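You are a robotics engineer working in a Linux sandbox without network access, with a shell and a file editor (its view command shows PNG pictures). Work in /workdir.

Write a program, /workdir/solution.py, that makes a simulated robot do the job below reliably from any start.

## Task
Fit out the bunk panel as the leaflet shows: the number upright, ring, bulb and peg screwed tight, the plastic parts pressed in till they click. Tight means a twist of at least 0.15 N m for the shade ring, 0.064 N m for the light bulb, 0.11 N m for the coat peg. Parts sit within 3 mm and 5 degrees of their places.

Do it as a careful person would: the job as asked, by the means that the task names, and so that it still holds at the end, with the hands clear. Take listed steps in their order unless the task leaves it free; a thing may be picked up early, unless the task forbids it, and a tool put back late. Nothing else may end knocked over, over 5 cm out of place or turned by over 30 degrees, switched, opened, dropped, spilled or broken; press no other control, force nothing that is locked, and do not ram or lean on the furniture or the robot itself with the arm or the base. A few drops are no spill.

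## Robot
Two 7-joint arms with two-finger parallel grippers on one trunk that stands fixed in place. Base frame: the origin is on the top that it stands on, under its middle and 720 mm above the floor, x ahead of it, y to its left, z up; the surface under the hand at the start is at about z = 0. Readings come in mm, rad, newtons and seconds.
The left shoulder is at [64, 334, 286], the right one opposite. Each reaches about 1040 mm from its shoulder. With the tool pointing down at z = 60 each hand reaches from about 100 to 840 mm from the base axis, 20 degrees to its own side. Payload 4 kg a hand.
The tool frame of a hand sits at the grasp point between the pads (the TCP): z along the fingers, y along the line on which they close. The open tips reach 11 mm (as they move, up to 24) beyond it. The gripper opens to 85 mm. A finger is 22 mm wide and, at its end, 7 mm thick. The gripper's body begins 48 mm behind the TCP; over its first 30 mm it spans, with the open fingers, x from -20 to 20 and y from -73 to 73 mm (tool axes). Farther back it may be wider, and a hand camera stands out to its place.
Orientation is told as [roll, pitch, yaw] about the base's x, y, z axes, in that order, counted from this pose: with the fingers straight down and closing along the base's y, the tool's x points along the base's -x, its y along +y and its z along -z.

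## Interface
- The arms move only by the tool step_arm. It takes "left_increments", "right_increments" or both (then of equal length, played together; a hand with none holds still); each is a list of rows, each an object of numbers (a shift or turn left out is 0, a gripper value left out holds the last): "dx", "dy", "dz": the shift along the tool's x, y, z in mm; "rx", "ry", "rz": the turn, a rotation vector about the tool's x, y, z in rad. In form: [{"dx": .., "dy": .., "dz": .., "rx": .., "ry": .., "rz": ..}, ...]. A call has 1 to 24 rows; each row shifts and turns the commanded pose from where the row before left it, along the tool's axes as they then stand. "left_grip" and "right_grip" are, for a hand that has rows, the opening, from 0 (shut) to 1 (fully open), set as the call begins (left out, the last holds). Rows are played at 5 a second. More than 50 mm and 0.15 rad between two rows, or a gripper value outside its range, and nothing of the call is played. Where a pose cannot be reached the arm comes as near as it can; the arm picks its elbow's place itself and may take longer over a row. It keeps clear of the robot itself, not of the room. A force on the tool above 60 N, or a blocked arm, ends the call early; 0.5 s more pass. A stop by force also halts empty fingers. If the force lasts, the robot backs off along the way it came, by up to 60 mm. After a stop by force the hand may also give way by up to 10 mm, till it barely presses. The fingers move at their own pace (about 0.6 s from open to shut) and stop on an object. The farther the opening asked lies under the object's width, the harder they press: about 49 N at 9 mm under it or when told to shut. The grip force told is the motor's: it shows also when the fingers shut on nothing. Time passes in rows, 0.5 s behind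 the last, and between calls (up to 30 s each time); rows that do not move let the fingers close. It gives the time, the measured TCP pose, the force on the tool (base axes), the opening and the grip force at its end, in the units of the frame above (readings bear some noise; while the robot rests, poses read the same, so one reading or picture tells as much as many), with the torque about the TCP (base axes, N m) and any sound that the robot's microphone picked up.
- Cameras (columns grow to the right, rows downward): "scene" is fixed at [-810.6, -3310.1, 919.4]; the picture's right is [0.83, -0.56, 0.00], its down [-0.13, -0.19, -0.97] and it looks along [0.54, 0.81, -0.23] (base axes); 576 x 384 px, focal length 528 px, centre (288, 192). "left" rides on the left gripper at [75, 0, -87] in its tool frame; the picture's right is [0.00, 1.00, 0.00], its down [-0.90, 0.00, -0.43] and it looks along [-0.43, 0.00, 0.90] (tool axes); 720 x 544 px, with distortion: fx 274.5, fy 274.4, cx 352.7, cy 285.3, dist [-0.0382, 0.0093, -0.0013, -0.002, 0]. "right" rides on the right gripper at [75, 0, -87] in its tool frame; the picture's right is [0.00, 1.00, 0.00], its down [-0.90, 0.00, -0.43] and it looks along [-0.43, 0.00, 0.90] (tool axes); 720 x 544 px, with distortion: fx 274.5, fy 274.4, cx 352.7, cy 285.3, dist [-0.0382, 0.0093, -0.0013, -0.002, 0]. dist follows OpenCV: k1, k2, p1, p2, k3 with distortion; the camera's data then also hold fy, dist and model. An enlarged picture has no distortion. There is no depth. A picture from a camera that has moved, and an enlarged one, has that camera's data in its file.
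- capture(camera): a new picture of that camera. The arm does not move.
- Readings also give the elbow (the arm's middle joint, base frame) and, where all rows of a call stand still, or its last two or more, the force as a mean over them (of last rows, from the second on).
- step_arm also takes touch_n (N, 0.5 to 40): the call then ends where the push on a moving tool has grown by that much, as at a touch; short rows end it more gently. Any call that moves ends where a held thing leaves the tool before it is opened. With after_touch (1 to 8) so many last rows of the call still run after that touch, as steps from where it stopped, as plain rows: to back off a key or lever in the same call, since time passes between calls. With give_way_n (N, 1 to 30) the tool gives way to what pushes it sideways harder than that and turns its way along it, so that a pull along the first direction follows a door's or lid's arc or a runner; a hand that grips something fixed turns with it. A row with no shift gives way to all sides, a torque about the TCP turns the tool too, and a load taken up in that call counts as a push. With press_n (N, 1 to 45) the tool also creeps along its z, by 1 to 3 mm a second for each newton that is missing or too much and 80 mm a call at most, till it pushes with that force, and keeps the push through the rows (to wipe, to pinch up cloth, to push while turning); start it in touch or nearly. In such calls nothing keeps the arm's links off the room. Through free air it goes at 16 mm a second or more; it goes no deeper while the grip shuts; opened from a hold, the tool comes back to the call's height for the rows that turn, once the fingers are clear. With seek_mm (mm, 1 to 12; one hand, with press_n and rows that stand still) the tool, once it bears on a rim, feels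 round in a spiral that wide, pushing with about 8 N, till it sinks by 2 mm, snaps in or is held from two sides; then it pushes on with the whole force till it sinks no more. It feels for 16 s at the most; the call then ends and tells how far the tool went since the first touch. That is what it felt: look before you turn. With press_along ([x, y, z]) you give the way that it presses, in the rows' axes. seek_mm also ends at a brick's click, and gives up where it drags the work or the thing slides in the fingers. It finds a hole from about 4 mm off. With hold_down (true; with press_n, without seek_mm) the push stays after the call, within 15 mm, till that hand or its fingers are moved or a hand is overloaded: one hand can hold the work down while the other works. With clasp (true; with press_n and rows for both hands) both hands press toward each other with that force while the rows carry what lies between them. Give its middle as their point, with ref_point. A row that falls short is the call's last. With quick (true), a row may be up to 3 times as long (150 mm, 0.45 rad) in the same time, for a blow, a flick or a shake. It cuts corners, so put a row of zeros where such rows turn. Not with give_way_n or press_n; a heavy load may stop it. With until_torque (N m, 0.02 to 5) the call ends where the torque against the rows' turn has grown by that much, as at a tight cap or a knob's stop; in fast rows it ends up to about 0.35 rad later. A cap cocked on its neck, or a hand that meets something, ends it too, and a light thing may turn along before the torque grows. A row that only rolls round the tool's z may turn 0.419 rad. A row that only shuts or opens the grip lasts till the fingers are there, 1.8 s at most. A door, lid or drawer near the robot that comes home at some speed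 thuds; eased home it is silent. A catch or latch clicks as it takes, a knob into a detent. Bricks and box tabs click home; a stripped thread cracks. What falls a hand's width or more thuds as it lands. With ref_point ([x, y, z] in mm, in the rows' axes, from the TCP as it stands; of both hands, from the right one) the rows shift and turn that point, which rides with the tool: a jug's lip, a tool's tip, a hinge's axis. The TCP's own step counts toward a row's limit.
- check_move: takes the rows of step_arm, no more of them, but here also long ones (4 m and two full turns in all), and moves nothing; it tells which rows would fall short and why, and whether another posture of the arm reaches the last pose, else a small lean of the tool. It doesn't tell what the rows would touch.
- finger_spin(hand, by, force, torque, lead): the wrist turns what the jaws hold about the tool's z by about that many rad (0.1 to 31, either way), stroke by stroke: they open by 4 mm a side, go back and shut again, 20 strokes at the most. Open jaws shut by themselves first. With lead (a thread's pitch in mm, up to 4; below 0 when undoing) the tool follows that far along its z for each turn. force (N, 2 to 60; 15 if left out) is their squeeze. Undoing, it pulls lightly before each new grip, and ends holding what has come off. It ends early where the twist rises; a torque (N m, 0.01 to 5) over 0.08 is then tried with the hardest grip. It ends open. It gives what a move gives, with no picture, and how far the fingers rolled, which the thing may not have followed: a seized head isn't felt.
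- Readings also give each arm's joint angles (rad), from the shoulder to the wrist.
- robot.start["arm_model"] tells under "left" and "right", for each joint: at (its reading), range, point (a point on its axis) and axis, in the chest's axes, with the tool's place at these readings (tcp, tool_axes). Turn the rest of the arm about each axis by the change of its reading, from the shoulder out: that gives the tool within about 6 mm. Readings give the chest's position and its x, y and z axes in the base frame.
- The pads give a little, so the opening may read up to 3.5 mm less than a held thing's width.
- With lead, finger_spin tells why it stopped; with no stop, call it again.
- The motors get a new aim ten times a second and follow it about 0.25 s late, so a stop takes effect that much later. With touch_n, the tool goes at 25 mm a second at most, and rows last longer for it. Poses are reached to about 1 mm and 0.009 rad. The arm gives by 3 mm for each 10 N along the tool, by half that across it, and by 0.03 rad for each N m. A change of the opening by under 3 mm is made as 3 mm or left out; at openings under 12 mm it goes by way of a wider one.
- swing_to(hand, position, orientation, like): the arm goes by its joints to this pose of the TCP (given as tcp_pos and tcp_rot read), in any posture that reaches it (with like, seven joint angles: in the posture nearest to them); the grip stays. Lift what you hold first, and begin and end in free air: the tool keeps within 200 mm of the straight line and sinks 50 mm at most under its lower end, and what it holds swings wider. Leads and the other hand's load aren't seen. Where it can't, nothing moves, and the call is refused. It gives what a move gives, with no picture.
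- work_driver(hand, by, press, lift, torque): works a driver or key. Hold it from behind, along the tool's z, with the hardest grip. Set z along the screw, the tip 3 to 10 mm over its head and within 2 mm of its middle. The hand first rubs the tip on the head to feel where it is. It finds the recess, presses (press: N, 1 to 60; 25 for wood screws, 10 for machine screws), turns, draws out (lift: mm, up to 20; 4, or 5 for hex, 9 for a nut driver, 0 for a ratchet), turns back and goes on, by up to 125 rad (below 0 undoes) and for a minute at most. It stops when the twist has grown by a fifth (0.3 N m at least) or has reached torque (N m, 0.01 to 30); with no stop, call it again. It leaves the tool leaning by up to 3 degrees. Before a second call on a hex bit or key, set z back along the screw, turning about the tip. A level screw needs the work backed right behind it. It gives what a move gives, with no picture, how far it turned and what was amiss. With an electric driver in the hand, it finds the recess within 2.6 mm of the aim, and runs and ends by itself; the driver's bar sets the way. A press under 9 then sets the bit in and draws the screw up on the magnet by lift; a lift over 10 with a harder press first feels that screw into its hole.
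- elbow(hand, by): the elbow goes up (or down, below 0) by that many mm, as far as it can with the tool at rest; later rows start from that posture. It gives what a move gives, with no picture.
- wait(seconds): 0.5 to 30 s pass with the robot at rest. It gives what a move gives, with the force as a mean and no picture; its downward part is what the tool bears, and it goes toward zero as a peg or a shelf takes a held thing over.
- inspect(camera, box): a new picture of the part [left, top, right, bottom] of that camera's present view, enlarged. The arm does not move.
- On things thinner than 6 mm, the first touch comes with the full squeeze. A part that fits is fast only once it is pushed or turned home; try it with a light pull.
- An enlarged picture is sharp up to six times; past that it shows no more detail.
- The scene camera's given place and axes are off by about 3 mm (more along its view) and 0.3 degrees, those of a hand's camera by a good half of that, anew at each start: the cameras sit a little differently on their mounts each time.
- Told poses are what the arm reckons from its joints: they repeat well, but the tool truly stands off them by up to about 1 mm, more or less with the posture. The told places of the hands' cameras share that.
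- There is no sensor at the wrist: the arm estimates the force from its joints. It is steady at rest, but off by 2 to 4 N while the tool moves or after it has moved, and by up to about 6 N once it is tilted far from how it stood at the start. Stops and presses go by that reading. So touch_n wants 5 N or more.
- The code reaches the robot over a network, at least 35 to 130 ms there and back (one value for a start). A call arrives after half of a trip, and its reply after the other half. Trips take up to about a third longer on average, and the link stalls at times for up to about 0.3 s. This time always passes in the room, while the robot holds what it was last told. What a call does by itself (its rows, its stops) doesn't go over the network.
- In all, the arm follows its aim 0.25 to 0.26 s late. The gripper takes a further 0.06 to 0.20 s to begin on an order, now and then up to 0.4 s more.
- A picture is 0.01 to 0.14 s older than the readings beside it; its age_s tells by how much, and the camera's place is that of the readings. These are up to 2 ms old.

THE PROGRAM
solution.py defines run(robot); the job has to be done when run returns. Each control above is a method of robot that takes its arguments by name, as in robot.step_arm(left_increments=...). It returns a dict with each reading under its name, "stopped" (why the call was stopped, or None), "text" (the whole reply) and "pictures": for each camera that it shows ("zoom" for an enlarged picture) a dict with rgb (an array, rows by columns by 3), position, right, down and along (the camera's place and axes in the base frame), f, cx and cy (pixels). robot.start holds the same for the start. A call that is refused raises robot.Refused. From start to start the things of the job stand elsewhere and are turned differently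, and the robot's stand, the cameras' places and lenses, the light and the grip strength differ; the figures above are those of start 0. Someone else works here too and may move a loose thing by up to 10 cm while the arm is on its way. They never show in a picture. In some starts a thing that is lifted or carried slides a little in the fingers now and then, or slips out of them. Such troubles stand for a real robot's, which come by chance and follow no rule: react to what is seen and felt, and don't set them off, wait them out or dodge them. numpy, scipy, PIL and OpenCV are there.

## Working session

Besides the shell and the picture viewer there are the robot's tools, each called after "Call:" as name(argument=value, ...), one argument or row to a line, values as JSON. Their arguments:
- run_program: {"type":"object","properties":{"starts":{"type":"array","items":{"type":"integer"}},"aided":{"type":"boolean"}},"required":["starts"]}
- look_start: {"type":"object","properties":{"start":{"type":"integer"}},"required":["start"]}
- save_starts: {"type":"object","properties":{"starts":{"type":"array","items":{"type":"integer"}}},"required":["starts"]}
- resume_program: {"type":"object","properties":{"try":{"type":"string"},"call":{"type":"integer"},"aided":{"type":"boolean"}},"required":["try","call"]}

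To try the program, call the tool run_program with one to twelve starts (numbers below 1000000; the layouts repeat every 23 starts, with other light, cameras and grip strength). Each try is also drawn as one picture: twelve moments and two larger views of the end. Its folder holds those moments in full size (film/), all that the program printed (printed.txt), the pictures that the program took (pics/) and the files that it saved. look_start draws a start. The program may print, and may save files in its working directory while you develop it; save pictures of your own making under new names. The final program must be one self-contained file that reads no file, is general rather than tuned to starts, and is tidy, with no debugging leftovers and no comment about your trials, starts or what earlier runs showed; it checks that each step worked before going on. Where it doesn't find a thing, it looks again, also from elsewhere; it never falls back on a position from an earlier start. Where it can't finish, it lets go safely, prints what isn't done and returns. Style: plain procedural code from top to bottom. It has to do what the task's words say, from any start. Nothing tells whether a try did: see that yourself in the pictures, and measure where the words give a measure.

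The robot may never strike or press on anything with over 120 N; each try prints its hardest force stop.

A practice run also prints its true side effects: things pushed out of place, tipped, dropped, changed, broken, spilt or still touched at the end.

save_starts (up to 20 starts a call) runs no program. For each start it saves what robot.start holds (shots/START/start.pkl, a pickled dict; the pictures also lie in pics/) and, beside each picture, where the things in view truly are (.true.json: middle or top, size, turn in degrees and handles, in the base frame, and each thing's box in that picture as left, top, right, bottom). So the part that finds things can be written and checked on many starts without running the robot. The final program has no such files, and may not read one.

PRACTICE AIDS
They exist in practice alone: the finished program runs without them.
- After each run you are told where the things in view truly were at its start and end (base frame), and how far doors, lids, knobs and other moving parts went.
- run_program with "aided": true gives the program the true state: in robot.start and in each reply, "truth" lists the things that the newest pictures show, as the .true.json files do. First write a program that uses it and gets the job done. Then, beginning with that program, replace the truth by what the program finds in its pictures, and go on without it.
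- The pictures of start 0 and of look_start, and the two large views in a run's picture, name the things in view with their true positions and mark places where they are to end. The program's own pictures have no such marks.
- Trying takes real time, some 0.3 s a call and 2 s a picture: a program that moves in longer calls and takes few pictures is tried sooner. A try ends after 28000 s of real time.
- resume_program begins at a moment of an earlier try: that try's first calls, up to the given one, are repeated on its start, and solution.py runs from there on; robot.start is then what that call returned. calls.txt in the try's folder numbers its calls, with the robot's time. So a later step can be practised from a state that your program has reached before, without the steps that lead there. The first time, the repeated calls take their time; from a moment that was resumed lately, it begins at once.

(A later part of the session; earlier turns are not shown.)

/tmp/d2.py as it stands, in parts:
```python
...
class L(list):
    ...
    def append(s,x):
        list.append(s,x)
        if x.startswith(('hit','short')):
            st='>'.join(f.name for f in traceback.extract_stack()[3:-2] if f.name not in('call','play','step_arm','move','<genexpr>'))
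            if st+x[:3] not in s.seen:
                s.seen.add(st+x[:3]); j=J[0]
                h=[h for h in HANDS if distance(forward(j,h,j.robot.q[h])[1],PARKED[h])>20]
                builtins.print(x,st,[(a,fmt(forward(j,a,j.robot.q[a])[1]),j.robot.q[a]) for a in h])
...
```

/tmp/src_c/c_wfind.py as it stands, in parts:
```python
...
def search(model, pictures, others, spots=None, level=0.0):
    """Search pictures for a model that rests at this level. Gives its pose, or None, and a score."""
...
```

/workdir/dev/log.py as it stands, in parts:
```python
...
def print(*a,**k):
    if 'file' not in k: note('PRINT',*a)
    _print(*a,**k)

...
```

```bash
cd /workdir && for s in 82 90 92; do echo == $s; python3 dev/lg.py 033_start$s | cut -c1-200 | grep -B3 -A6 "PRINT Trying"; done | head -150
```

```text
== 82
418  travel TROUBLE the right arm did not get through (@8 the held thing left the tool; the commanded pose is now the measured one)
418  line_up TROUBLE the right arm did not get through (@8 the held thing left the tool; the commanded pose is now the measured one)
418  seat_part TROUBLE the right arm did not get through (@8 the held thing left the tool; the commanded pose is now the measured one)
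418  PRINT Trying again: the right arm did not get through (@8 the held thing left the tool; the commanded pose is now the measured one).
427  best_match cover [422,424,427] table 0.42 (387.4 -599.5 1.2 | -0.1 0.3 -154.2) space 0.43 (387.7 -599.1 1.7 | 0.4 -0.6 25.9) => 0.42
427  find_again cover(387.4 -599.5 1.2 | 0.1 -0.3 25.8)
427 984s ===== cover
430  seen_again cover True a0.94 (387.8 -600 -0.4 | 0.1 0 25.7)
430  approach cover right cost 4.7 open 74 lean 0/0 base panel from (387.8 -600 -0.4 | 0.1 0 25.7) to (361.9 -275.1 26.9 | 0.1 -0.2 89.4)
434  low_way 15 poses z 42 42 36 36 36 58 59 59 68 80 86 86 86 83 80
== 90
205  seen_again orange module True a0.95 (160.2 -120.9 0.4 | 0 -0.1 0)
205  approach orange module left cost 3.5 open 48 lean 0/0 base panel from (160.2 -120.9 0.4 | 0 -0.1 0) to (350 61 13.8 | 0 0 88.1)
210  take TROUBLE the fingers missed the orange module
210  PRINT Trying again: the fingers missed the orange module.
218  best_match orange module [212,215,218] table 0.57 (190.1 -79.9 0.4 | 0 0 177.8) space 0.58 (190.1 -79.9 0.4 | 0 -0.1 -2.3) => 0.57
218  find_again orange module(190.1 -79.9 0.4 | 0 0 -2.2)
218 615s ===== orange module
221  seen_again orange module True a0.94 (190 -80.1 0.6 | 0 0 -2.1)
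221  approach orange module left cost 4.8 open 48 lean 0/0 base panel from (190 -80.1 0.6 | 0 0 -2.1) to (350 61 13.8 | 0 0 88.1)
225  low_way 10 poses z 64 64 65 81 81 89 89 89 89 89
--
226  travel TROUBLE the left arm did not get through (@8 the held thing left the tool; the commanded pose is now the measured one)
226  line_up TROUBLE the left arm did not get through (@8 the held thing left the tool; the commanded pose is now the measured one)
226  seat_part TROUBLE the left arm did not get through (@8 the held thing left the tool; the commanded pose is now the measured one)
226  PRINT Trying again: the left arm did not get through (@8 the held thing left the tool; the commanded pose is now the measured one).
235  best_match orange module [230,232,235] table 0.65 (257.8 -90.6 0.4 | 0.1 0 -168.9) space 0.65 (257.9 -90.7 0.4 | -0.4 -0.1 11.2) => 0.65
235  find_again orange module(257.8 -90.6 0.4 | -0.1 0 11.1)
235 656s ===== orange module
238  seen_again orange module True a0.93 (257.7 -90.7 0.5 | -0.1 0 11)
238  approach orange module left cost 4.5 open 48 lean 0/0 base panel from (257.7 -90.7 0.5 | -0.1 0 11) to (350 61 13.8 | 0 0 88.1)
242  low_way 9 poses z 63 85 85 89 89 89 89 89 88
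--
575  approach ledge right cost 4.6 open 25 lean 15/15 base panel from (271.8 400.4 3.9 | 0.3 0.1 -97.9) to (267.1 106.9 24.1 | 0.2 0 -91.8)
579   r 5 F [-0.2,0.9,1] gap 0 36.3 part(-294.3 -40.1 40 | 0.1 0.2 -6.1) @5 the held thing left the tool {stops so far: 2,the hardest at 60 N}
579  take TROUBLE the right arm did not get through (@5 the held thing left the tool; the commanded pose is now the measured one)
579  PRINT Trying again: the right arm did not get through (@5 the held thing left the tool; the commanded pose is now the measured one).
592  best_match ledge [587,589,592] table 0.00 None space 0.50 (271.3 400.6 4.3 | 0.7 0 82.1) => 0.43
592  find_again ledge(271.3 400.6 4.3 | -0.7 0 -97.9)
592 1383s ===== ledge
598  seen_again ledge True a0.89 (271.1 400.2 4.2 | -0.7 0 -97.9)
598  approach ledge right cost 4.6 open 25 lean 15/15 base panel from (271.1 400.2 4.2 | -0.7 0 -97.9) to (267.1 106.9 24.1 | 0.2 0 -91.8)
602  low_way 13 poses z 114 114 129 154 154 154 152 152 152 155 167 171 171
== 92
241  travel TROUBLE the right arm did not get through (@12 the held thing left the tool; the commanded pose is now the measured one)
241  line_up TROUBLE the right arm did not get through (@12 the held thing left the tool; the commanded pose is now the measured one)
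241  seat_part TROUBLE the right arm did not get through (@12 the held thing left the tool; the commanded pose is now the measured one)
241  PRINT Trying again: the right arm did not get through (@12 the held thing left the tool; the commanded pose is now the measured one).
249  best_match orange module [245,247,249] table 0.53 (461.3 -526.1 0.5 | 0 0.1 -130.6) space 0.53 (461.4 -526.1 0.5 | -0.1 -0.2 49.4) => 0.53
249  find_again orange module(461.3 -526.1 0.5 | 0 -0.1 49.4)
249 647s ===== orange module
251  seen_again orange module True a0.92 (461.1 -525.1 1 | 0 0 49.5)
251  approach orange module right cost 3.8 open 48 lean 0/0 base panel from (461.1 -525.1 1 | 0 0 49.5) to (387.2 -250.3 14.5 | 0.1 0 87.8)
255  low_way 13 poses z 64 64 56 56 56 56 56 64 80 87 89 89 89
--
289  travel TROUBLE the left arm did not get through (@4 the held thing left the tool; the commanded pose is now the measured one)
289  line_up TROUBLE the left arm did not get through (@4 the held thing left the tool; the commanded pose is now the measured one)
289  seat_part TROUBLE the left arm did not get through (@4 the held thing left the tool; the commanded pose is now the measured one)
289  PRINT Trying again: the left arm did not get through (@4 the held thing left the tool; the commanded pose is now the measured one).
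300  best_match frame [294,297,300] table 0.06 (345.9 -427 17.6 | 180 0 179.7) space 0.70 (376.2 -275.5 23 | 0 0 115.1) => 0.60 cpu 5.2
300  find_again frame(376.2 -275.5 23 | 0 0 -64.9) cpu 5.6
300 739s ===== frame
307  seen_again frame True a0.90 (376.2 -274.2 24.5 | 0.1 0.2 -64.9)
307  approach frame right cost 2.6 open 20 lean 0/0 base panel from (376.2 -274.2 24.5 | 0.1 0.2 -64.9) to (385 -280.1 11.2 | -0.1 -0.1 -92.1)
312  line_up TROUBLE the frame slipped out
312  seat_part TROUBLE the frame slipped out
312  PRINT Trying again: the frame slipped out.
321  best_match frame [316,319,321] table 0.08 (131 -551.8 18.2 | -179.9 0 102.2) space 0.56 (385.7 -279.9 11.8 | -0.2 0.4 -92.1) => 0.48
321  find_again frame(385.7 -279.9 11.8 | -0.2 0.4 -92.1)
321 778s ===== frame
323  seen_again frame True a0.86 (385.5 -279.4 11.8 | -0.1 0.4 -92.1)
323  approach frame right cost 3.4 open 20 lean 0/0 base panel from (385.5 -279.4 11.8 | -0.1 0.4 -92.1) to (385 -280.1 11.2 | -0.1 -0.1 -92.1)
329  held frame a0.88 (0.4 -0.7 -0.2 | -0.7 0 0)
--
389  travel TROUBLE the right arm did not get through (@14 the held thing left the tool; the commanded pose is now the measured one)
389  line_up TROUBLE the right arm did not get through (@14 the held thing left the tool; the commanded pose is now the measured one)
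389  set_down TROUBLE the right arm did not get through (@14 the held thing left the tool; the commanded pose is now the measured one)
389  PRINT Trying again: the right arm did not get through (@14 the held thing left the tool; the commanded pose is now the measured one).
400  best_match blue module [394,396,400] table 0.48 (425.9 -666 12.2 | -125.5 89.9 -80.6) space 0.55 (426 -666.1 12.1 | -37.1 89.4 8) => 0.48
400  find_again blue module(425.9 -666 12.2 | -125.5 89.9 -80.6)
400 911s ===== blue module
402  seen_again blue module True a0.90 (425.3 -664.9 12.9 | 49.3 89.9 94.6)
402  look_from_aside blue module True (425.3 -664.9 12.9 | 49.3 89.9 94.6)
402  plan_staging blue module right cost 5 open 48 lean 45/45 base None from (425.3 -664.9 12.9 | 49.3 89.9 94.6) to (400 -600 0 | 0 0 90)
```

```bash
cd /workdir && cat > /tmp/seated.py <<'EOF'
import re,glob,numpy as np,collections
D=collections.defaultdict(list)
for f in sorted(glob.glob('/workdir/runs/02[138]*/log.txt')+glob.glob('/workdir/runs/033*/log.txt')):
    for l in open(f,errors='ignore'):
        m=re.search(r'seated (.+?) ([0-9.]+) \(([^|]*)\|([^)]*)\)',l)
        if m: D[m[1]].append((float(m[2]),*map(float,m[3].split()),*map(float,m[4].split()),f.split('/')[-2]))
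for k,v in D.items():
    a=np.array([x[:7] for x in v]); d=np.linalg.norm(a[:,1:4],axis=1); t=np.linalg.norm(a[:,4:6],axis=1)
    print(k,len(v),'agr min %.2f'%a[:,0].min(),'dist',np.sort(d)[-5:].round(1),'z mean %.1f sd %.1f'%(a[:,3].mean(),a[:,3].std()),'tilt',np.sort(t)[-4:].round(1), v[int(d.argmax())][-1])
EOF
python3 /tmp/seated.py; grep -a "seated" runs/033_start82/log.txt | head -3 | cut -c1-200
```

```text
holder 47 agr min 0.65 dist [1.6 1.7 1.7 1.9 2.2] z mean 0.7 sd 0.4 tilt [0.2 0.2 0.3 0.3] 033_start85
shade 47 agr min 0.85 dist [1.2 1.2 1.3 1.5 3.2] z mean 0.8 sd 0.4 tilt [0.4 0.4 0.5 0.6] 021_start55
ring 44 agr min 0.75 dist [0.8 0.8 1.  1.  1.1] z mean 0.1 sd 0.3 tilt [0.8 0.8 0.8 1.1] 023_start61
bulb 44 agr min 0.81 dist [1.3 1.3 1.4 1.5 1.5] z mean 0.8 sd 0.3 tilt [0.6 0.6 0.6 0.6] 033_start91
frame 63 agr min 0.84 dist [1.7 1.8 1.8 1.9 7.1] z mean 1.5 sd 0.7 tilt [0.7 0.7 1.1 7.1] 023_start62
orange module 42 agr min 0.82 dist [1.3 1.3 1.3 1.3 1.5] z mean 0.8 sd 0.3 tilt [0.7 0.7 0.8 0.9] 023_start69
blue module 41 agr min 0.81 dist [0.8 0.8 0.8 0.8 1.1] z mean 0.6 sd 0.2 tilt [1.  1.1 1.1 1.4] 021_start47
black module 41 agr min 0.70 dist [1.7 1.8 1.9 1.9 2. ] z mean 0.3 sd 0.4 tilt [3.  3.  3.2 3.3] 023_start62
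cover 41 agr min 0.62 dist [1.3 1.4 1.4 1.5 1.6] z mean 0.9 sd 0.2 tilt [0.9 1.  1.1 1.5] 033_start93
peg 41 agr min 0.74 dist [0.9 0.9 1.1 1.4 1.5] z mean 0.1 sd 0.4 tilt [0.3 0.3 0.3 0.4] 028_start73
tile 41 agr min 0.74 dist [1.2 1.2 1.4 1.5 1.9] z mean -0.3 sd 0.4 tilt [3.1 3.2 3.3 3.3] 033_start87
left bracket 40 agr min 0.74 dist [1.9 1.9 2.  2.2 2.8] z mean -0.6 sd 0.9 tilt [1.2 1.7 1.9 3. ] 028_start70
right bracket 41 agr min 0.70 dist [1.7 1.8 2.  2.7 5.4] z mean -0.3 sd 1.2 tilt [2.3 2.4 2.6 2.9] 033_start84
ledge 40 agr min 0.77 dist [1.4 1.5 1.5 2.3 3.7] z mean -0.2 sd 0.7 tilt [1.  1.1 1.1 2.5] 033_start92
[81 189] seated holder 0.82 (0.1 -0.3 0.4 | -0.0 -0.1 -0.3)
[115 244] seated shade 0.87 (-0.3 0.2 0.7 | 0.3 0.2 -0.6)
[136 366] seated ring 0.75 (0.2 0.6 -0.2 | 0.3 0.3 0.0)
```

```bash
cd /workdir && python3 dev/lg.py 033_start84 552 570 -vv | cut -c1-200; python3 dev/lg.py 033_start92 | tail -12 | cut -c1-200; ls runs/033_start92 | tail -12
```

```text
552  held right bracket a0.78 (1.9 0 1.5 | -0.1 3.5 0)
553  base panel a0.72 change (-0.1 -0.4 0.1 | -0.1 0.1 -0.1)
553  base panel a0.77 change (-0.2 0 0.1 | 0 0.1 -0.1)
554   r 2 -> [256.3,-169.8,98.1] F [0.4,0.4,3.8] M [-0.1,0.21,0.06] gap 9.2 48.9 part(84.9 -54.6 26.5 | -0.5 0.1 0) {stops so far: 1,the hardest at 60 N}
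555   r 9 {touch_n: 7} -> [256.4,-169.8,98] F [0.2,0.5,2.1] M [-0.1,0.15,0.03] gap 9.2 48.8 part(84.9 -54.7 26.4 | -0.6 0.1 0) @3 touch {stops so far: 1,the hardest at 60 N}
556   r 6 {press_n: 12} -> [256.5,-169.3,98] F [-0.1,-0.1,10.8] M [-0.08,0.32,-0.02] gap 9.2 48.6 part(84.9 -54.5 26.4 | -0.5 -0.3 0.1) {stops so far: 1,the hardest at 60 N}
557   r 6 {press_n: 10,seek_mm: 4} -> [260.3,-169.7,92.6] F [0,0.7,0.2] M [-0.05,0.38,-0.12] gap 9.2 49.1 part(84.7 -49.6 21 | 0.3 0.1 0) @6 it sank and bears again,or is held from two sides {the righ
558   r 4 {press_n: 3} -> [260.4,-169.7,92.6] F [-0.1,0.5,3] M [-0.07,0.4,-0.1] gap 9.2 48.8 part(84.8 -49.7 21 | 0.2 -0.1 0.1) {stops so far: 1,the hardest at 60 N}
559   r 6 {press_n: 15} -> [260.3,-169.6,92.4] F [-1.8,-0.3,14.3] M [-0.13,0.41,-0.1] gap 9.2 48.6 part(84.6 -49.7 20.8 | 0.3 0 0.1) {stops so far: 1,the hardest at 60 N}
560   r 4 {press_n: 9} -> [260.2,-169.6,92.3] F [-1.1,0,8.7] M [-0.1,0.33,-0.09] gap 9.2 48.5 part(84.7 -49.6 20.6 | 0.4 -0.1 0.1) {stops so far: 1,the hardest at 60 N}
561   r 4 {press_n: 3} -> [260.1,-169.7,92.3] F [-0.1,0.5,3.1] M [-0.06,0.29,-0.09] gap 9.2 49.2 part(84.8 -49.7 20.6 | 0.4 -0.1 0.1) {stops so far: 1,the hardest at 60 N}
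562   r 6 {press_n: 15} -> [260.1,-169.8,92.2] F [-1.3,0.5,16.7] M [-0.07,0.35,-0.1] gap 9.2 48.7 part(84.8 -49.6 20.5 | 0.5 0.1 0.1) {stops so far: 1,the hardest at 60 N}
563   r 6 {press_n: 30} -> [259.6,-169.6,91.9] F [-1,-1.1,29.9] M [-0.17,0.3,-0.07] gap 9.2 48.5 part(84.6 -49.8 20.2 | 0.8 0.1 0.1) {stops so far: 1,the hardest at 60 N}
564   r 4 {press_n: 18} -> [259.3,-169.8,91.6] F [0.8,0.1,15.9] M [-0.12,0.12,-0.08] gap 8.8 48.8 part(84.7 -49.9 19.9 | 0.9 0.1 0.1) {stops so far: 1,the hardest at 60 N}
565   r 4 {press_n: 9} -> [259.2,-169.8,91.5] F [-0.4,1.2,7.9] M [-0.07,0.05,-0.1] gap 9.2 48.7 part(84.7 -50 19.8 | 0.9 0.1 0.1) {stops so far: 1,the hardest at 60 N}
566   r 4 {press_n: 3} -> [259.2,-170,91.6] F [0.6,1.7,2.5] M [-0.01,0.07,-0.1] gap 9.2 48.2 part(84.9 -50 19.9 | 0.9 0.1 0.1) {stops so far: 1,the hardest at 60 N}
567   r 3 {right_grip: 0.214} -> [258.8,-170.6,90.3] F [0.7,0.1,-0.9] M [0.17,0.24,0.03] gap 18.8 0 {stops so far: 1,the hardest at 60 N}
568   r 5 -> [261.8,-170.8,154.9] F [0.5,1.5,-1.1] M [0.02,0.08,-0.03] gap 18.8 0 {stops so far: 1,the hardest at 60 N}
704  seated right bracket 0.70 (-0.4 0.6 0.5 | 0.5 0.3 0)
704 1534s ===== ledge
707  seen_again ledge True a0.88 (239.1 122.1 4.3 | 0.4 -0.2 -70.9)
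707  approach ledge left cost 3.2 open 25 lean 0/0 base panel from (239.1 122.1 4.3 | 0.4 -0.2 -70.9) to (304.6 -205.6 24.2 | 0.1 0.1 -92.2)
711  low_way 15 poses z 112 112 105 105 105 105 105 105 87 105 121 146 158 170 170
715  held ledge a0.88 (0.5 -0.7 1.1 | 1.8 0.1 0.1)
716  base panel a0.74 change (-0.1 -0.4 0.3 | -0.1 -0.1 0)
716  base panel a0.74 change (-0.1 -0.1 -0.1 | 0 0 0)
727  base panel a0.72 change (-0.2 0 0.1 | 0 0 0)
727  base panel a0.75 change (0.2 0.1 0 | 0 0 0)
727  seated ledge 0.79 (-1.8 -1.7 2.7 | -1.2 2.2 -0.2)
731  PRINT All parts are fitted.
o703_seated_right_bracket.jpg
o704_base_.jpg
o707_seen_ledge.jpg
o715_base_ledge.jpg
o715_held_ledge.jpg
o716_base_ledge.jpg
o726_base_.jpg
o726_seated_ledge.jpg
o727_base_.jpg
pics
printed.txt
solution.py
```

```bash
cd /workdir && cat > /tmp/hts.py <<'EOF'
import re,glob,numpy as np,collections
SZ={'holder':10,'shade':32,'ring':34,'bulb':38,'frame':10,'orange module':14,'blue module':14,'black module':14,'cover':27,'peg':24,'tile':12,'left bracket':9,'right bracket':9,'ledge':24}
D=collections.defaultdict(list)
for f in sorted(glob.glob('/workdir/runs/02[38]*/log.txt')+glob.glob('/workdir/runs/033*/log.txt')):
    name=None; seq=None
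    for l in open(f,errors='ignore'):
        m=re.search(r'===== (.+)',l)
        if m: name=m[1].strip(); seq=None; panel=False; continue
        if name is None: continue
        if ' approach ' in l and 'base panel' in l: panel=True
        m=re.search(r"step_arm \w \d+ (\{[^}]*\}).*part\(([^|]*)\|",l)
        if m and panel:
            z=float(m[2].split()[2])-SZ[name]
            if "'touch_n': 7" in m[1]: seq=[('t',z)]; D[name].append((f.split('/')[-2],seq))
            elif seq is not None and 'press_n' in m[1]:
                seq.append((re.search(r"press_n': (\d+)",m[1])[1]+('s' if 'seek' in m[1] else ''),z))
for k,v in D.items():
    t=np.array([s[0][1] for _,s in v]); 
    print(k,len(v),'touch',np.percentile(t,[0,25,50,75,90,100]).round(1))
    for r,s in v:
        if len(s)>1 and s[1][0]=='12': print('     ',r,' '.join('%s:%.1f'%x for x in s[:8]))
EOF
python3 /tmp/hts.py | cut -c1-150
```

```text
holder 45 touch [-21.4   1.5   1.7  13.   14.1  14.5]
      023_start60 t:13.0 12:12.9 10s:14.0 3:14.1
      023_start60 t:13.0 12:12.8 10s:13.2 3:13.1
      028_start79 t:14.0 12:13.5 10s:1.1 3:1.1 15:0.9 30:0.7 18:0.7 9:0.8
      028_start80 t:14.5 12:14.3 10s:14.2 3:14.2
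      028_start80 t:14.1 12:14.0 10s:14.1 3:14.1
      028_start80 t:14.1 12:13.9 10s:14.0 3:13.8
      028_start80 t:13.8 12:13.8 10s:14.4 3:14.3
      028_start80 t:14.3 12:14.2 10s:14.4 3:14.3
      028_start80 t:12.8 12:12.7 10s:14.1 3:14.1
      033_start82 t:13.9 12:13.4 10s:1.2 3:1.1 15:1.0 30:0.7 18:0.9 9:1.0
      033_start84 t:14.1 12:13.9 10s:1.8 3:1.8 15:1.5 30:-0.1 18:-0.1 9:-0.1
      033_start85 t:14.3 12:13.7 10s:1.5 3:1.3 15:1.2 30:0.0 18:-0.1 9:-0.1
      033_start88 t:13.9 12:13.7 10s:1.4 3:1.3 15:1.3 30:-0.3 18:-0.3 9:-0.3
      033_start89 t:11.9 12:1.4 3:1.7 15:1.3 30:0.1 18:0.1 9:0.1 3:0.1
shade 35 touch [0.3 0.8 0.9 1.2 2.  3.6]
      028_start72 t:3.6 12:0.3 3:0.4 15:0.3 9:0.3 3:0.3
      033_start83 t:2.7 12:2.6 3:2.7 15:2.6 9:2.6 3:2.7
      033_start85 t:2.5 12:2.4 3:2.4 15:2.4 9:2.4 3:2.4
ring 36 touch [ 5.5  5.9  6.2  6.6 14.2 21.8]
      023_start58 t:21.7 12:5.9 3:6.0
      028_start73 t:21.8 12:6.1 3:6.2
      028_start75 t:21.5 12:9.9 3:9.6
bulb 37 touch [ 7.5  8.2  8.4  9.  13.6 20.5]
      023_start65 t:20.1 12:20.0 10s:-9.1 3:-8.9
      023_start66 t:20.5 12:20.4 10s:19.6 3:19.7
      023_start66 t:20.4 12:20.2 10s:8.2 3:8.1
      033_start88 t:19.4 12:18.7 10s:9.7 3:9.7
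frame 52 touch [ 1.   1.3  1.4  1.7  1.9 13.1]
      023_start58 t:13.1 12:12.7 10s:1.1 3:1.3
      028_start70 t:5.2 12:0.9 3:1.4
      028_start74 t:11.3 12:4.0 3:2.5
orange module 66 touch [-15.7   3.6   7.    9.8  10.4  11.3]
      023_start67 t:10.5 12:6.9 3:7.0 10:6.9 3:7.0
      023_start68 t:10.7 12:9.0 3:9.2 10:7.0 3:7.1
      028_start70 t:10.1 12:6.5 3:6.7 10:6.5 3:6.7
      028_start71 t:9.0 12:6.0 3:6.2 10:6.0 3:6.1
      028_start72 t:9.4 12:5.6 3:5.7 10:5.6 3:5.7
      028_start73 t:10.4 12:7.2 3:7.3 10:7.0 3:7.1
      028_start74 t:9.6 12:8.6 3:8.4 10:6.2 3:6.3
      028_start75 t:10.3 12:8.9 3:9.0 10:8.9 3:8.9
      028_start77 t:7.0 12:6.2 3:6.3 10:6.2 3:6.4
      028_start78 t:7.1 12:6.7 3:6.8 10:6.7 3:6.8
      028_start79 t:8.8 12:6.3 3:6.4 10:6.2 3:6.3
      028_start80 t:7.0 12:4.9 3:5.6 10:5.3 3:5.6
      028_start81 t:9.4 12:6.6 3:6.8 10:6.6 3:6.7
      033_start82 t:11.1 12:8.9 3:9.7 10:8.4 3:8.2
      033_start83 t:10.2 12:7.6 3:7.3 10:7.1 3:7.2
      033_start84 t:10.3 12:8.3 3:8.9 10:8.6 3:8.8
      033_start85 t:10.4 12:5.9 3:6.4 10:6.1 3:6.4
      033_start86 t:10.5 12:6.7 3:6.8 10:6.6 3:6.7
      033_start87 t:9.7 12:5.7 3:6.4 10:5.6 3:6.3
      033_start88 t:9.5 12:6.5 3:6.7 10:6.6 3:6.7
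      033_start89 t:9.4 12:5.6 3:6.0 10:5.3 3:6.0
      033_start90 t:11.3 12:7.5 3:7.6 10:7.2 3:7.3
      033_start91 t:10.7 12:7.0 3:7.2 10:7.0 3:7.2
      033_start92 t:9.5 12:6.6 3:6.8 10:6.6 3:6.8
      033_start93 t:9.7 12:6.6 3:6.6 10:6.5 3:6.6
blue module 35 touch [ 5.3  7.8  9.6 11.4 11.8 14.8]
      023_start61 t:12.4 12:12.2 10s:6.3 3:6.3 15:5.6 30:0.6 18:0.6 9:0.7
      023_start62 t:12.0 12:11.9 10s:5.3 3:5.3 15:4.9 30:0.2 18:0.2 9:0.2
      023_start65 t:11.4 12:9.0 3:9.1 15:8.6 30:4.4 18:4.4 9:4.4 3:4.5
      023_start69 t:11.6 12:9.0 3:9.1 15:5.9 30:3.9 18:3.9 9:3.9 3:4.0
      028_start70 t:11.0 12:8.3 3:8.4 15:5.2 30:3.5 18:3.5 9:3.5 3:3.6
      028_start71 t:7.7 12:5.1 3:5.1 15:4.6 30:-0.4 18:-0.3 9:-0.3 3:-0.3
      028_start72 t:11.4 12:6.0 3:6.0 15:5.2 30:-0.2 18:-0.2 9:-0.2 3:-0.1
      028_start73 t:9.4 12:5.9 3:5.9 15:5.7 30:3.9 18:3.9 9:3.9 3:3.9
      028_start74 t:9.6 12:9.1 3:9.2 15:6.2 30:3.8 18:3.8 9:3.9 3:3.9
      028_start75 t:9.6 12:8.2 3:8.2 15:5.4 30:3.8 18:3.8 9:3.8 3:3.9
      028_start77 t:10.6 12:7.4 3:7.4 15:6.9 30:1.6 18:1.6 9:1.6 3:1.6
      028_start78 t:11.3 12:8.4 3:8.4 15:5.6 30:1.0 18:-0.1 9:-0.1 3:-0.1
      028_start79 t:6.1 12:5.7 3:5.7 15:5.0 30:0.1 18:0.1 9:0.1 3:0.1
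      028_start80 t:7.8 12:5.3 3:5.3 15:4.8 30:0.0 18:0.0 9:0.0 3:0.0
      028_start81 t:11.4 12:6.2 3:6.2 15:5.1 30:0.0 18:0.0 9:0.0 3:0.0
      033_start82 t:8.6 12:6.4 3:6.4 15:6.2 30:0.7 18:0.7 9:0.7 3:0.7
      033_start83 t:7.0 12:5.2 3:5.2 15:4.8 30:-0.3 18:-0.3 9:-0.3 3:-0.3
      033_start84 t:9.4 12:8.3 3:8.3 15:5.7 30:3.8 18:3.7 9:3.8 3:3.8
      033_start85 t:14.8 12:14.5 10s:6.7 3:6.7 15:5.5 30:1.9 18:1.9 9:1.9
      033_start86 t:11.1 12:8.5 3:8.6 15:5.3 30:3.8 18:3.8 9:3.8 3:3.9
      033_start87 t:9.3 12:8.2 3:8.3 15:5.4 30:-0.1 18:-0.1 9:-0.1 3:-0.1
      033_start88 t:5.4 12:4.5 3:4.5 15:3.9 30:0.1 18:0.1 9:0.1 3:0.1
      033_start89 t:11.6 12:8.7 3:8.7 15:5.4 30:-0.1 18:-0.1 9:-0.1 3:-0.1
      033_start90 t:12.2 12:9.1 3:9.1 15:6.3 30:4.7 18:4.7 9:4.7 3:4.7
      033_start91 t:5.3 12:4.5 3:4.5 15:4.0 30:0.2 18:0.2 9:0.2 3:0.2
      033_start92 t:11.6 12:11.4 10s:6.0 3:6.0 15:5.5 30:0.1 18:0.1 9:0.1
      033_start93 t:9.7 12:8.7 3:8.8 15:5.9 30:4.0 18:4.0 9:4.0 3:4.0
black module 35 touch [ 4.8  7.6  9.2 10.5 11.9 15.6]
      023_start58 t:11.1 12:5.9 3:5.9 15:5.1 30:0.0 18:-0.1 9:-0.1 3:0.0
      023_start59 t:15.6 12:15.3 10s:8.9 3:8.9 15:8.0 30:3.1 18:3.1 9:3.1
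      023_start60 t:12.0 12:6.3 3:6.3 15:5.6 30:0.0 18:0.0 9:0.1 3:0.1
      023_start62 t:11.6 12:8.9 3:9.0 15:5.8 30:4.1 18:4.1 9:4.1 3:4.1
      023_start69 t:11.8 12:8.9 3:9.0 15:5.9 30:4.1 18:4.1 9:4.1 3:4.1
      028_start70 t:7.6 12:4.7 3:4.8 15:4.1 30:0.0 18:0.0 9:0.1 3:0.2
      028_start71 t:9.4 12:5.4 3:5.4 15:5.3 30:3.5 18:3.5 9:3.5 3:3.5
      028_start72 t:12.0 12:11.9 10s:6.4 3:6.4 15:5.9 30:3.9 18:3.9 9:3.9
      028_start73 t:4.8 12:3.9 3:3.9 15:3.8 30:0.0 18:0.0 9:0.0 3:0.0
      028_start74 t:9.2 12:8.8 3:8.8 15:5.5 30:0.1 18:0.1 9:0.1 3:0.1
      028_start75 t:8.2 12:6.1 3:6.1 15:5.2 30:-0.2 18:-0.2 9:-0.2 3:-0.2
      028_start77 t:8.9 12:5.4 3:5.4 15:5.2 30:0.2 18:0.2 9:0.2 3:0.2
      028_start78 t:11.6 12:6.5 3:6.4 15:5.9 30:4.1 18:4.1 9:4.1 3:4.1
      028_start79 t:5.2 12:4.8 3:4.9 15:4.5 30:0.3 18:0.3 9:0.3 3:0.3
      028_start80 t:12.2 12:6.5 3:6.5 15:6.0 30:4.1 18:4.1 9:4.1 3:4.1
      028_start81 t:9.6 12:8.6 3:8.6 15:5.6 30:3.9 18:3.9 9:3.9 3:4.0
      033_start82 t:9.3 12:8.4 3:8.5 15:5.5 30:3.6 18:3.6 9:3.6 3:3.6
      033_start83 t:6.4 12:5.4 3:5.5 15:4.9 30:0.2 18:0.2 9:0.2 3:0.3
      033_start84 t:8.6 12:6.0 3:6.1 15:5.6 30:0.5 18:0.5 9:0.5 3:0.5
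      033_start85 t:9.2 12:6.1 3:6.1 15:5.7 30:0.4 18:0.4 9:0.4 3:0.5
      033_start86 t:7.7 12:5.5 3:5.5 15:5.0 30:0.1 18:0.1 9:0.2 3:0.2
      033_start87 t:11.5 12:5.9 3:5.9 15:5.5 30:4.1 18:4.1 9:4.1 3:4.1
      033_start88 t:6.3 12:5.0 3:5.0 15:4.7 30:0.0 18:0.0 9:0.0 3:0.0
      033_start89 t:9.9 12:8.9 3:9.0 15:5.9 30:4.0 18:4.0 9:4.0 3:4.1
      033_start90 t:9.1 12:6.3 3:6.3 15:5.6 30:4.0 18:4.0 9:4.0 3:4.0
      033_start91 t:9.8 12:6.2 3:6.2 15:5.7 30:0.4 18:0.4 9:0.4 3:0.4
      033_start92 t:9.3 12:8.3 3:8.3 15:5.6 30:3.7 18:3.7 9:3.7 3:3.7
      033_start93 t:9.3 12:8.4 3:8.4 15:5.5 30:3.9 18:3.8 9:3.8 3:3.9
cover 35 touch [1.3 1.5 1.7 1.8 2.  2.3]
peg 35 touch [3.5 4.  4.3 4.6 7.4 9.8]
      023_start61 t:9.6 12:4.2 3:4.3
      028_start81 t:9.1 12:3.8 3:3.8
      033_start92 t:9.8 12:3.5 3:3.5
tile 35 touch [ 0.8  1.3  1.6  2.   5.  10.6]
      033_start85 t:6.1 12:1.9 3:2.7 15:2.0 30:0.6 18:0.6 9:0.6 3:0.6
      033_start90 t:10.6 12:0.4 3:0.8 15:0.2 30:-0.7 18:-0.7 9:-0.7 3:-0.7
      033_start92 t:3.3 12:2.9 3:3.2 15:2.8 30:1.7 18:1.7 9:1.7 3:1.7
      033_start93 t:10.6 12:1.1 3:1.4 15:1.0 30:-0.5 18:-0.5 9:-0.5 3:-0.5
left bracket 34 touch [-2.1 -1.1 -0.6 11.8 13.1 16.1]
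      023_start67 t:13.1 12:-0.1 3:-0.1 15:-0.3 9:-0.3 3:-0.2
      023_start68 t:13.2 12:12.8 10s:-1.0 3:-1.0 15:-1.1 9:-1.0 3:-0.7
      028_start71 t:13.1 12:4.6 3:4.4 15:0.3 9:0.2 3:0.3
      028_start74 t:13.1 12:-0.1 3:-0.8 15:-1.1 9:-1.2 3:-0.9
      033_start83 t:12.5 12:7.7 3:5.4 15:-1.4 9:-1.4 3:-1.3
      033_start85 t:11.7 12:2.5 3:2.4 15:-1.0 9:-1.0 3:-1.0
      033_start90 t:12.8 12:-0.9 3:-0.6 15:-0.9 9:-1.0 3:-1.0
      033_start92 t:16.1 12:4.6 3:4.7 15:4.3 9:4.4 3:4.5 15:4.3 30:3.3
      033_start93 t:11.8 12:-1.4 3:-1.3 15:-1.5 9:-1.5 3:-1.3
right bracket 36 touch [-2.3 -0.8 11.5 12.7 13.2 17.6]
      023_start59 t:13.2 12:-0.9 3:-0.9 15:-1.1 9:-1.1 3:-1.0
      023_start61 t:12.6 12:12.5 10s:-1.0 3:-1.0 15:-1.1 9:-0.9 3:-0.6
      023_start62 t:13.9 12:12.8 10s:-0.4 3:-0.4 15:-0.7 9:-0.6 3:-0.4
      028_start72 t:12.9 12:12.7 10s:-1.1 3:-1.1 15:-1.2 9:-1.1 3:-1.0
      028_start73 t:12.7 12:-1.1 3:-0.6 15:-1.2 9:-1.2 3:-1.1
      028_start74 t:11.9 12:-1.9 3:-1.9 15:-2.0 9:-1.8 3:-1.8
      028_start75 t:10.6 12:6.7 3:5.7 15:-2.2 9:-2.2 3:-2.1
      028_start77 t:12.7 12:12.5 3:12.5
      028_start79 t:12.8 12:9.3 3:9.2 15:-0.3 9:-0.6 3:-0.3
      028_start80 t:13.3 12:-0.8 3:-0.6 15:-0.9 9:-0.9 3:-0.9
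      028_start81 t:12.3 12:7.5 3:7.0 15:-1.8 9:-1.8 3:-1.6
      033_start82 t:12.3 12:12.1 3:7.8 15:-1.3 9:-1.6 3:-1.5
      033_start84 t:17.4 12:17.4 10s:12.0 3:12.0 15:11.8 9:11.6 3:11.6 15:11.5
      033_start85 t:13.1 12:12.9 10s:-1.9 3:-1.9 15:-2.0 9:-1.9 3:-1.3
      033_start87 t:11.2 12:3.8 3:2.7 15:-2.5 9:-2.5 3:-2.3
      033_start89 t:12.6 12:12.3 3:8.9 15:-1.6 9:-1.4 3:-1.3
      033_start90 t:13.0 12:9.5 3:9.4 15:-0.3 9:-0.3 3:-0.2
      033_start92 t:17.6 12:17.0 10s:9.5 3:8.4 15:7.6 9:7.4 3:7.3 15:6.7
      033_start93 t:12.3 12:12.2 3:12.2 15:12.2 9:12.1 3:9.7 15:-2.8 30:-2.9
ledge 62 touch [-1.9 -1.  -0.8 -0.1  1.4 29.3]
      028_start78 t:29.3 12:21.9 3:21.9 15:15.7 9:8.6 3:7.9 15:-1.1 30:-1.2
      033_start82 t:3.4 12:3.3 3:3.4 15:3.4 9:3.4 3:3.3 15:3.3 30:3.2
      033_start84 t:22.0 12:5.8 3:3.8 15:-1.0 9:-1.0 3:-0.7
      033_start86 t:21.9 12:1.5 3:-0.9 15:-1.7 9:-1.7 3:-1.4
```

```bash
cd /workdir && cat > /tmp/br.py <<'EOF'
import re,glob,numpy as np,collections
SZ={'left bracket':9,'right bracket':9,'ledge':24}
for f in sorted(glob.glob('/workdir/runs/028*/log.txt')+glob.glob('/workdir/runs/033*/log.txt')):
    name=None; out=[]; cur=None
    for l in open(f,errors='ignore'):
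        m=re.search(r'===== (.+)',l)
        if m: name=m[1].strip(); cur=None; continue
        if name not in SZ or name=='ledge': continue
        m=re.search(r'\[(\d+) \d+\] +held .* a([0-9.]+).*?\(([^)]*)\)',l)
        if m: cur=[name[0],m[1],m[2],m[3],None,None]; out.append(cur)
        m=re.search(r"step_arm \w \d+ (\{[^}]*\}).*part\(([^|]*)\|",l)
        if m and cur:
            z=float(m[2].split()[2])-SZ[name]
            if "'touch_n': 7" in m[1]: cur[4]=round(z,1)
            elif 'press_n' in m[1]: cur[5]=round(z,1)
    for o in out: print(f.split('/')[-2][-2:],*o)
EOF
python3 /tmp/br.py | cut -c1-150; ls runs/033_start84 | grep -i "held_right"; ls runs/033_start92 | grep -i "held_.*bracket"
```

```text
o552_held_right_bracket.jpg
o588_held_right_bracket.jpg
o652_held_left_bracket.jpg
o682_held_right_bracket.jpg
o685_held_right_bracket.jpg
```

```bash
cd /workdir && grep -a "held right bracket" runs/033_start84/log.txt | head -2 | cut -c1-200; sed -i "s/m=re.search(r'\\\\\[(\\\\d+) \\\\d+\\\\\] +held .* a(\[0-9.\]+).*$/m=re.search(r'\\\\[(\\\\d+) \\\\d+\\\\] +held .*?([0-9.]+) .*?\\\\(([^)]*)\\\\)',l)/" /tmp/br.py; grep -n "held" /tmp/br.py; python3 /tmp/br.py | cut -c1-150; python3 - <<'EOF'
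from PIL import Image
fs=['033_start84/o552_held_right_bracket.jpg','033_start84/o588_held_right_bracket.jpg','033_start92/o652_held_left_bracket.jpg','033_start92/o685_held_right_bracket.jpg']
ims=[Image.open('/workdir/runs/'+f).convert('RGB').resize((720,544)) for f in fs]
W=Image.new('RGB',(1440,1088))
for i,m in enumerate(ims): W.paste(m,(720*(i%2),544*(i//2)))
W.save('/workdir/v/a.png')
EOF
```

```text
[552 1304] measure_held right bracket agree 0.78 change in tool (1.9 -0.0 1.5 | -0.1 3.5 -0.0) cpu 0.1
[588 1371] measure_held right bracket agree 0.90 change in tool (0.1 0.2 0.4 | -0.7 0.7 -0.5) cpu 0.0
9:        m=re.search(r'\[(\d+) \d+\] +held .*?([0-9.]+) .*?\(([^)]*)\)',l)
```

View /workdir/v/a.png

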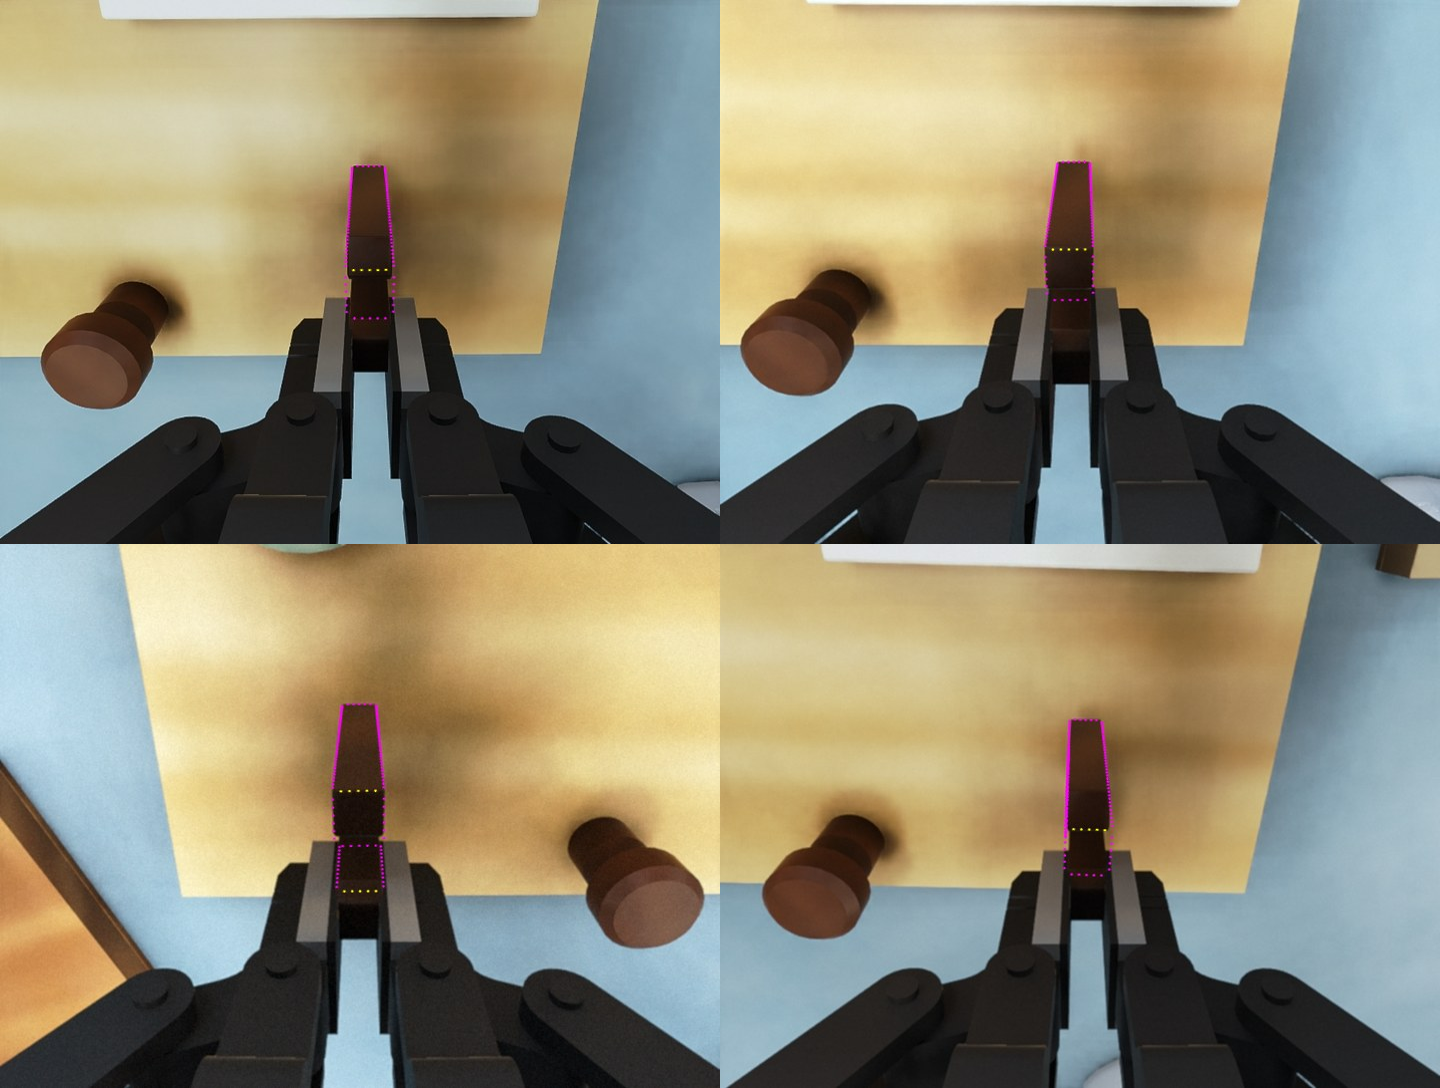

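```bash
cd /workdir && ls dev /tmp/*.py | tr '\n' ' '; echo; cat dev/t_geo.py | cut -c1-220; grep -n "measure_held" -A8 dev/log.py | cut -c1-240; grep -ln "measure_held" dev/*.py /tmp/*.py
```

```text
/tmp/a.py /tmp/all.py /tmp/b1.py /tmp/b10.py /tmp/b11.py /tmp/b2.py /tmp/b3.py /tmp/b4.py /tmp/b5.py /tmp/b6.py /tmp/b7.py /tmp/b8.py /tmp/b9.py /tmp/br.py /tmp/c1.py /tmp/c2.py /tmp/c3.py /tmp/c4.py /tmp/clean.py /tmp/d1.py /tmp/d2.py /tmp/d3.py /tmp/d4.py /tmp/d5.py /tmp/e.py /tmp/ed1.py /tmp/ed2.py /tmp/ed3.py /tmp/ed4.py /tmp/ed5.py /tmp/ed6.py /tmp/ed7.py /tmp/ed8.py /tmp/ed9.py /tmp/h1.py /tmp/h2.py /tmp/h3.py /tmp/hts.py /tmp/k.py /tmp/k1.py /tmp/k2.py /tmp/k3.py /tmp/k4.py /tmp/k5.py /tmp/k6.py /tmp/k7.py /tmp/lay.py /tmp/lay2.py /tmp/p.py /tmp/p1.py /tmp/q.py /tmp/r.py /tmp/seated.py  dev: base.py e1.py e10.py e11.py e12.py e13.py e2.py e3.py e30.py e4.py e40.py e5.py e7.py e8.py e9.py ed.py layouts.pkl lg.py lg.sh log.py mont.py rect.py resume.py t_cal.py t_col.py t_dbg.py t_drop.py t_err.py t_face.py t_find.py t_first.py t_fit.py t_geo.py t_low.py t_map.py t_mask.py t_mast.py t_par.py t_plan.py t_plug.py t_sim.py t_thick.py t_tri.py tv.py 
exec(open('/workdir/dev/tv.py').read())
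np.set_printoptions(precision=2,suppress=True,linewidth=200)
def run_job(d,which=-1):
    return pickle.load(open(sorted(glob.glob(d+'/job_*.pkl'),key=lambda f:int(f.split('job_')[1].split('_')[0]))[which],'rb'))
def pic_hands(d):
    import re
    return {int(m.group(1)):('left' if m.group(2)=='l' else 'right') for m in (re.match(r'\[(\d+) \d+\] +\. picture (.)',l) for l in open(d+'/log.txt')) if m}
def run_pic(d,n,gap=85.2,J=None):
    H=pic_hands(d); J=J or run_job(d,0); fs=sorted(glob.glob(d+'/pics/*_zoom.png'),key=lambda f:int(f.split('/')[-1].split('_')[0]))
    f=fs[len(fs)-len(H)+list(H).index(n)]; h=H[n]
    p=loadpic(f,gap,J['camera_error'][h]); p.hand=h; p.tool=p.told@inverse(J['mount'][h]); return p
70:_traced('measure_held',_held,lambda job,pic:job.held.grip)
71-def _base(job,r,b,base,pic,slack):
72-    h=[(SHAPES[job.held.name],held_pose(job))] if job.held else []
73-    _overlay('base_'+(job.held.name if h else ''),pic,h+[(assembly(job) if base=='panel' else SHAPES[base],job.places[base])],h+scenery(job,base,*(job.fitted if base=='panel' else [])))
74-    return '%s agree %.2f change %s'%(base,_LAST[0],_fmt(inverse(b)@job.places[base]))
75-_traced('measure_base',_base,lambda job,base,pic,slack:job.places[base])
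76-_traced('approach',lambda job,r,b,name:_plan(job,r,b,name,job.places[name]))
77-_traced('find_again',lambda job,r,b,name:name+_fmt(job.places[name]))
78-_traced('first_look',lambda job,r,b:'\n'+'\n'.join('   %s %s'%(k,_fmt(v)) for k,v in job.places.items())+'\n'+str({h:_fmt(e) for h,e in job.camera_error.items()})+' missing %s'%[k for k in SHAPES if k not in job.places])
dev/log.py
dev/t_sim.py
/tmp/all.py
/tmp/clean.py
/tmp/h1.py
```

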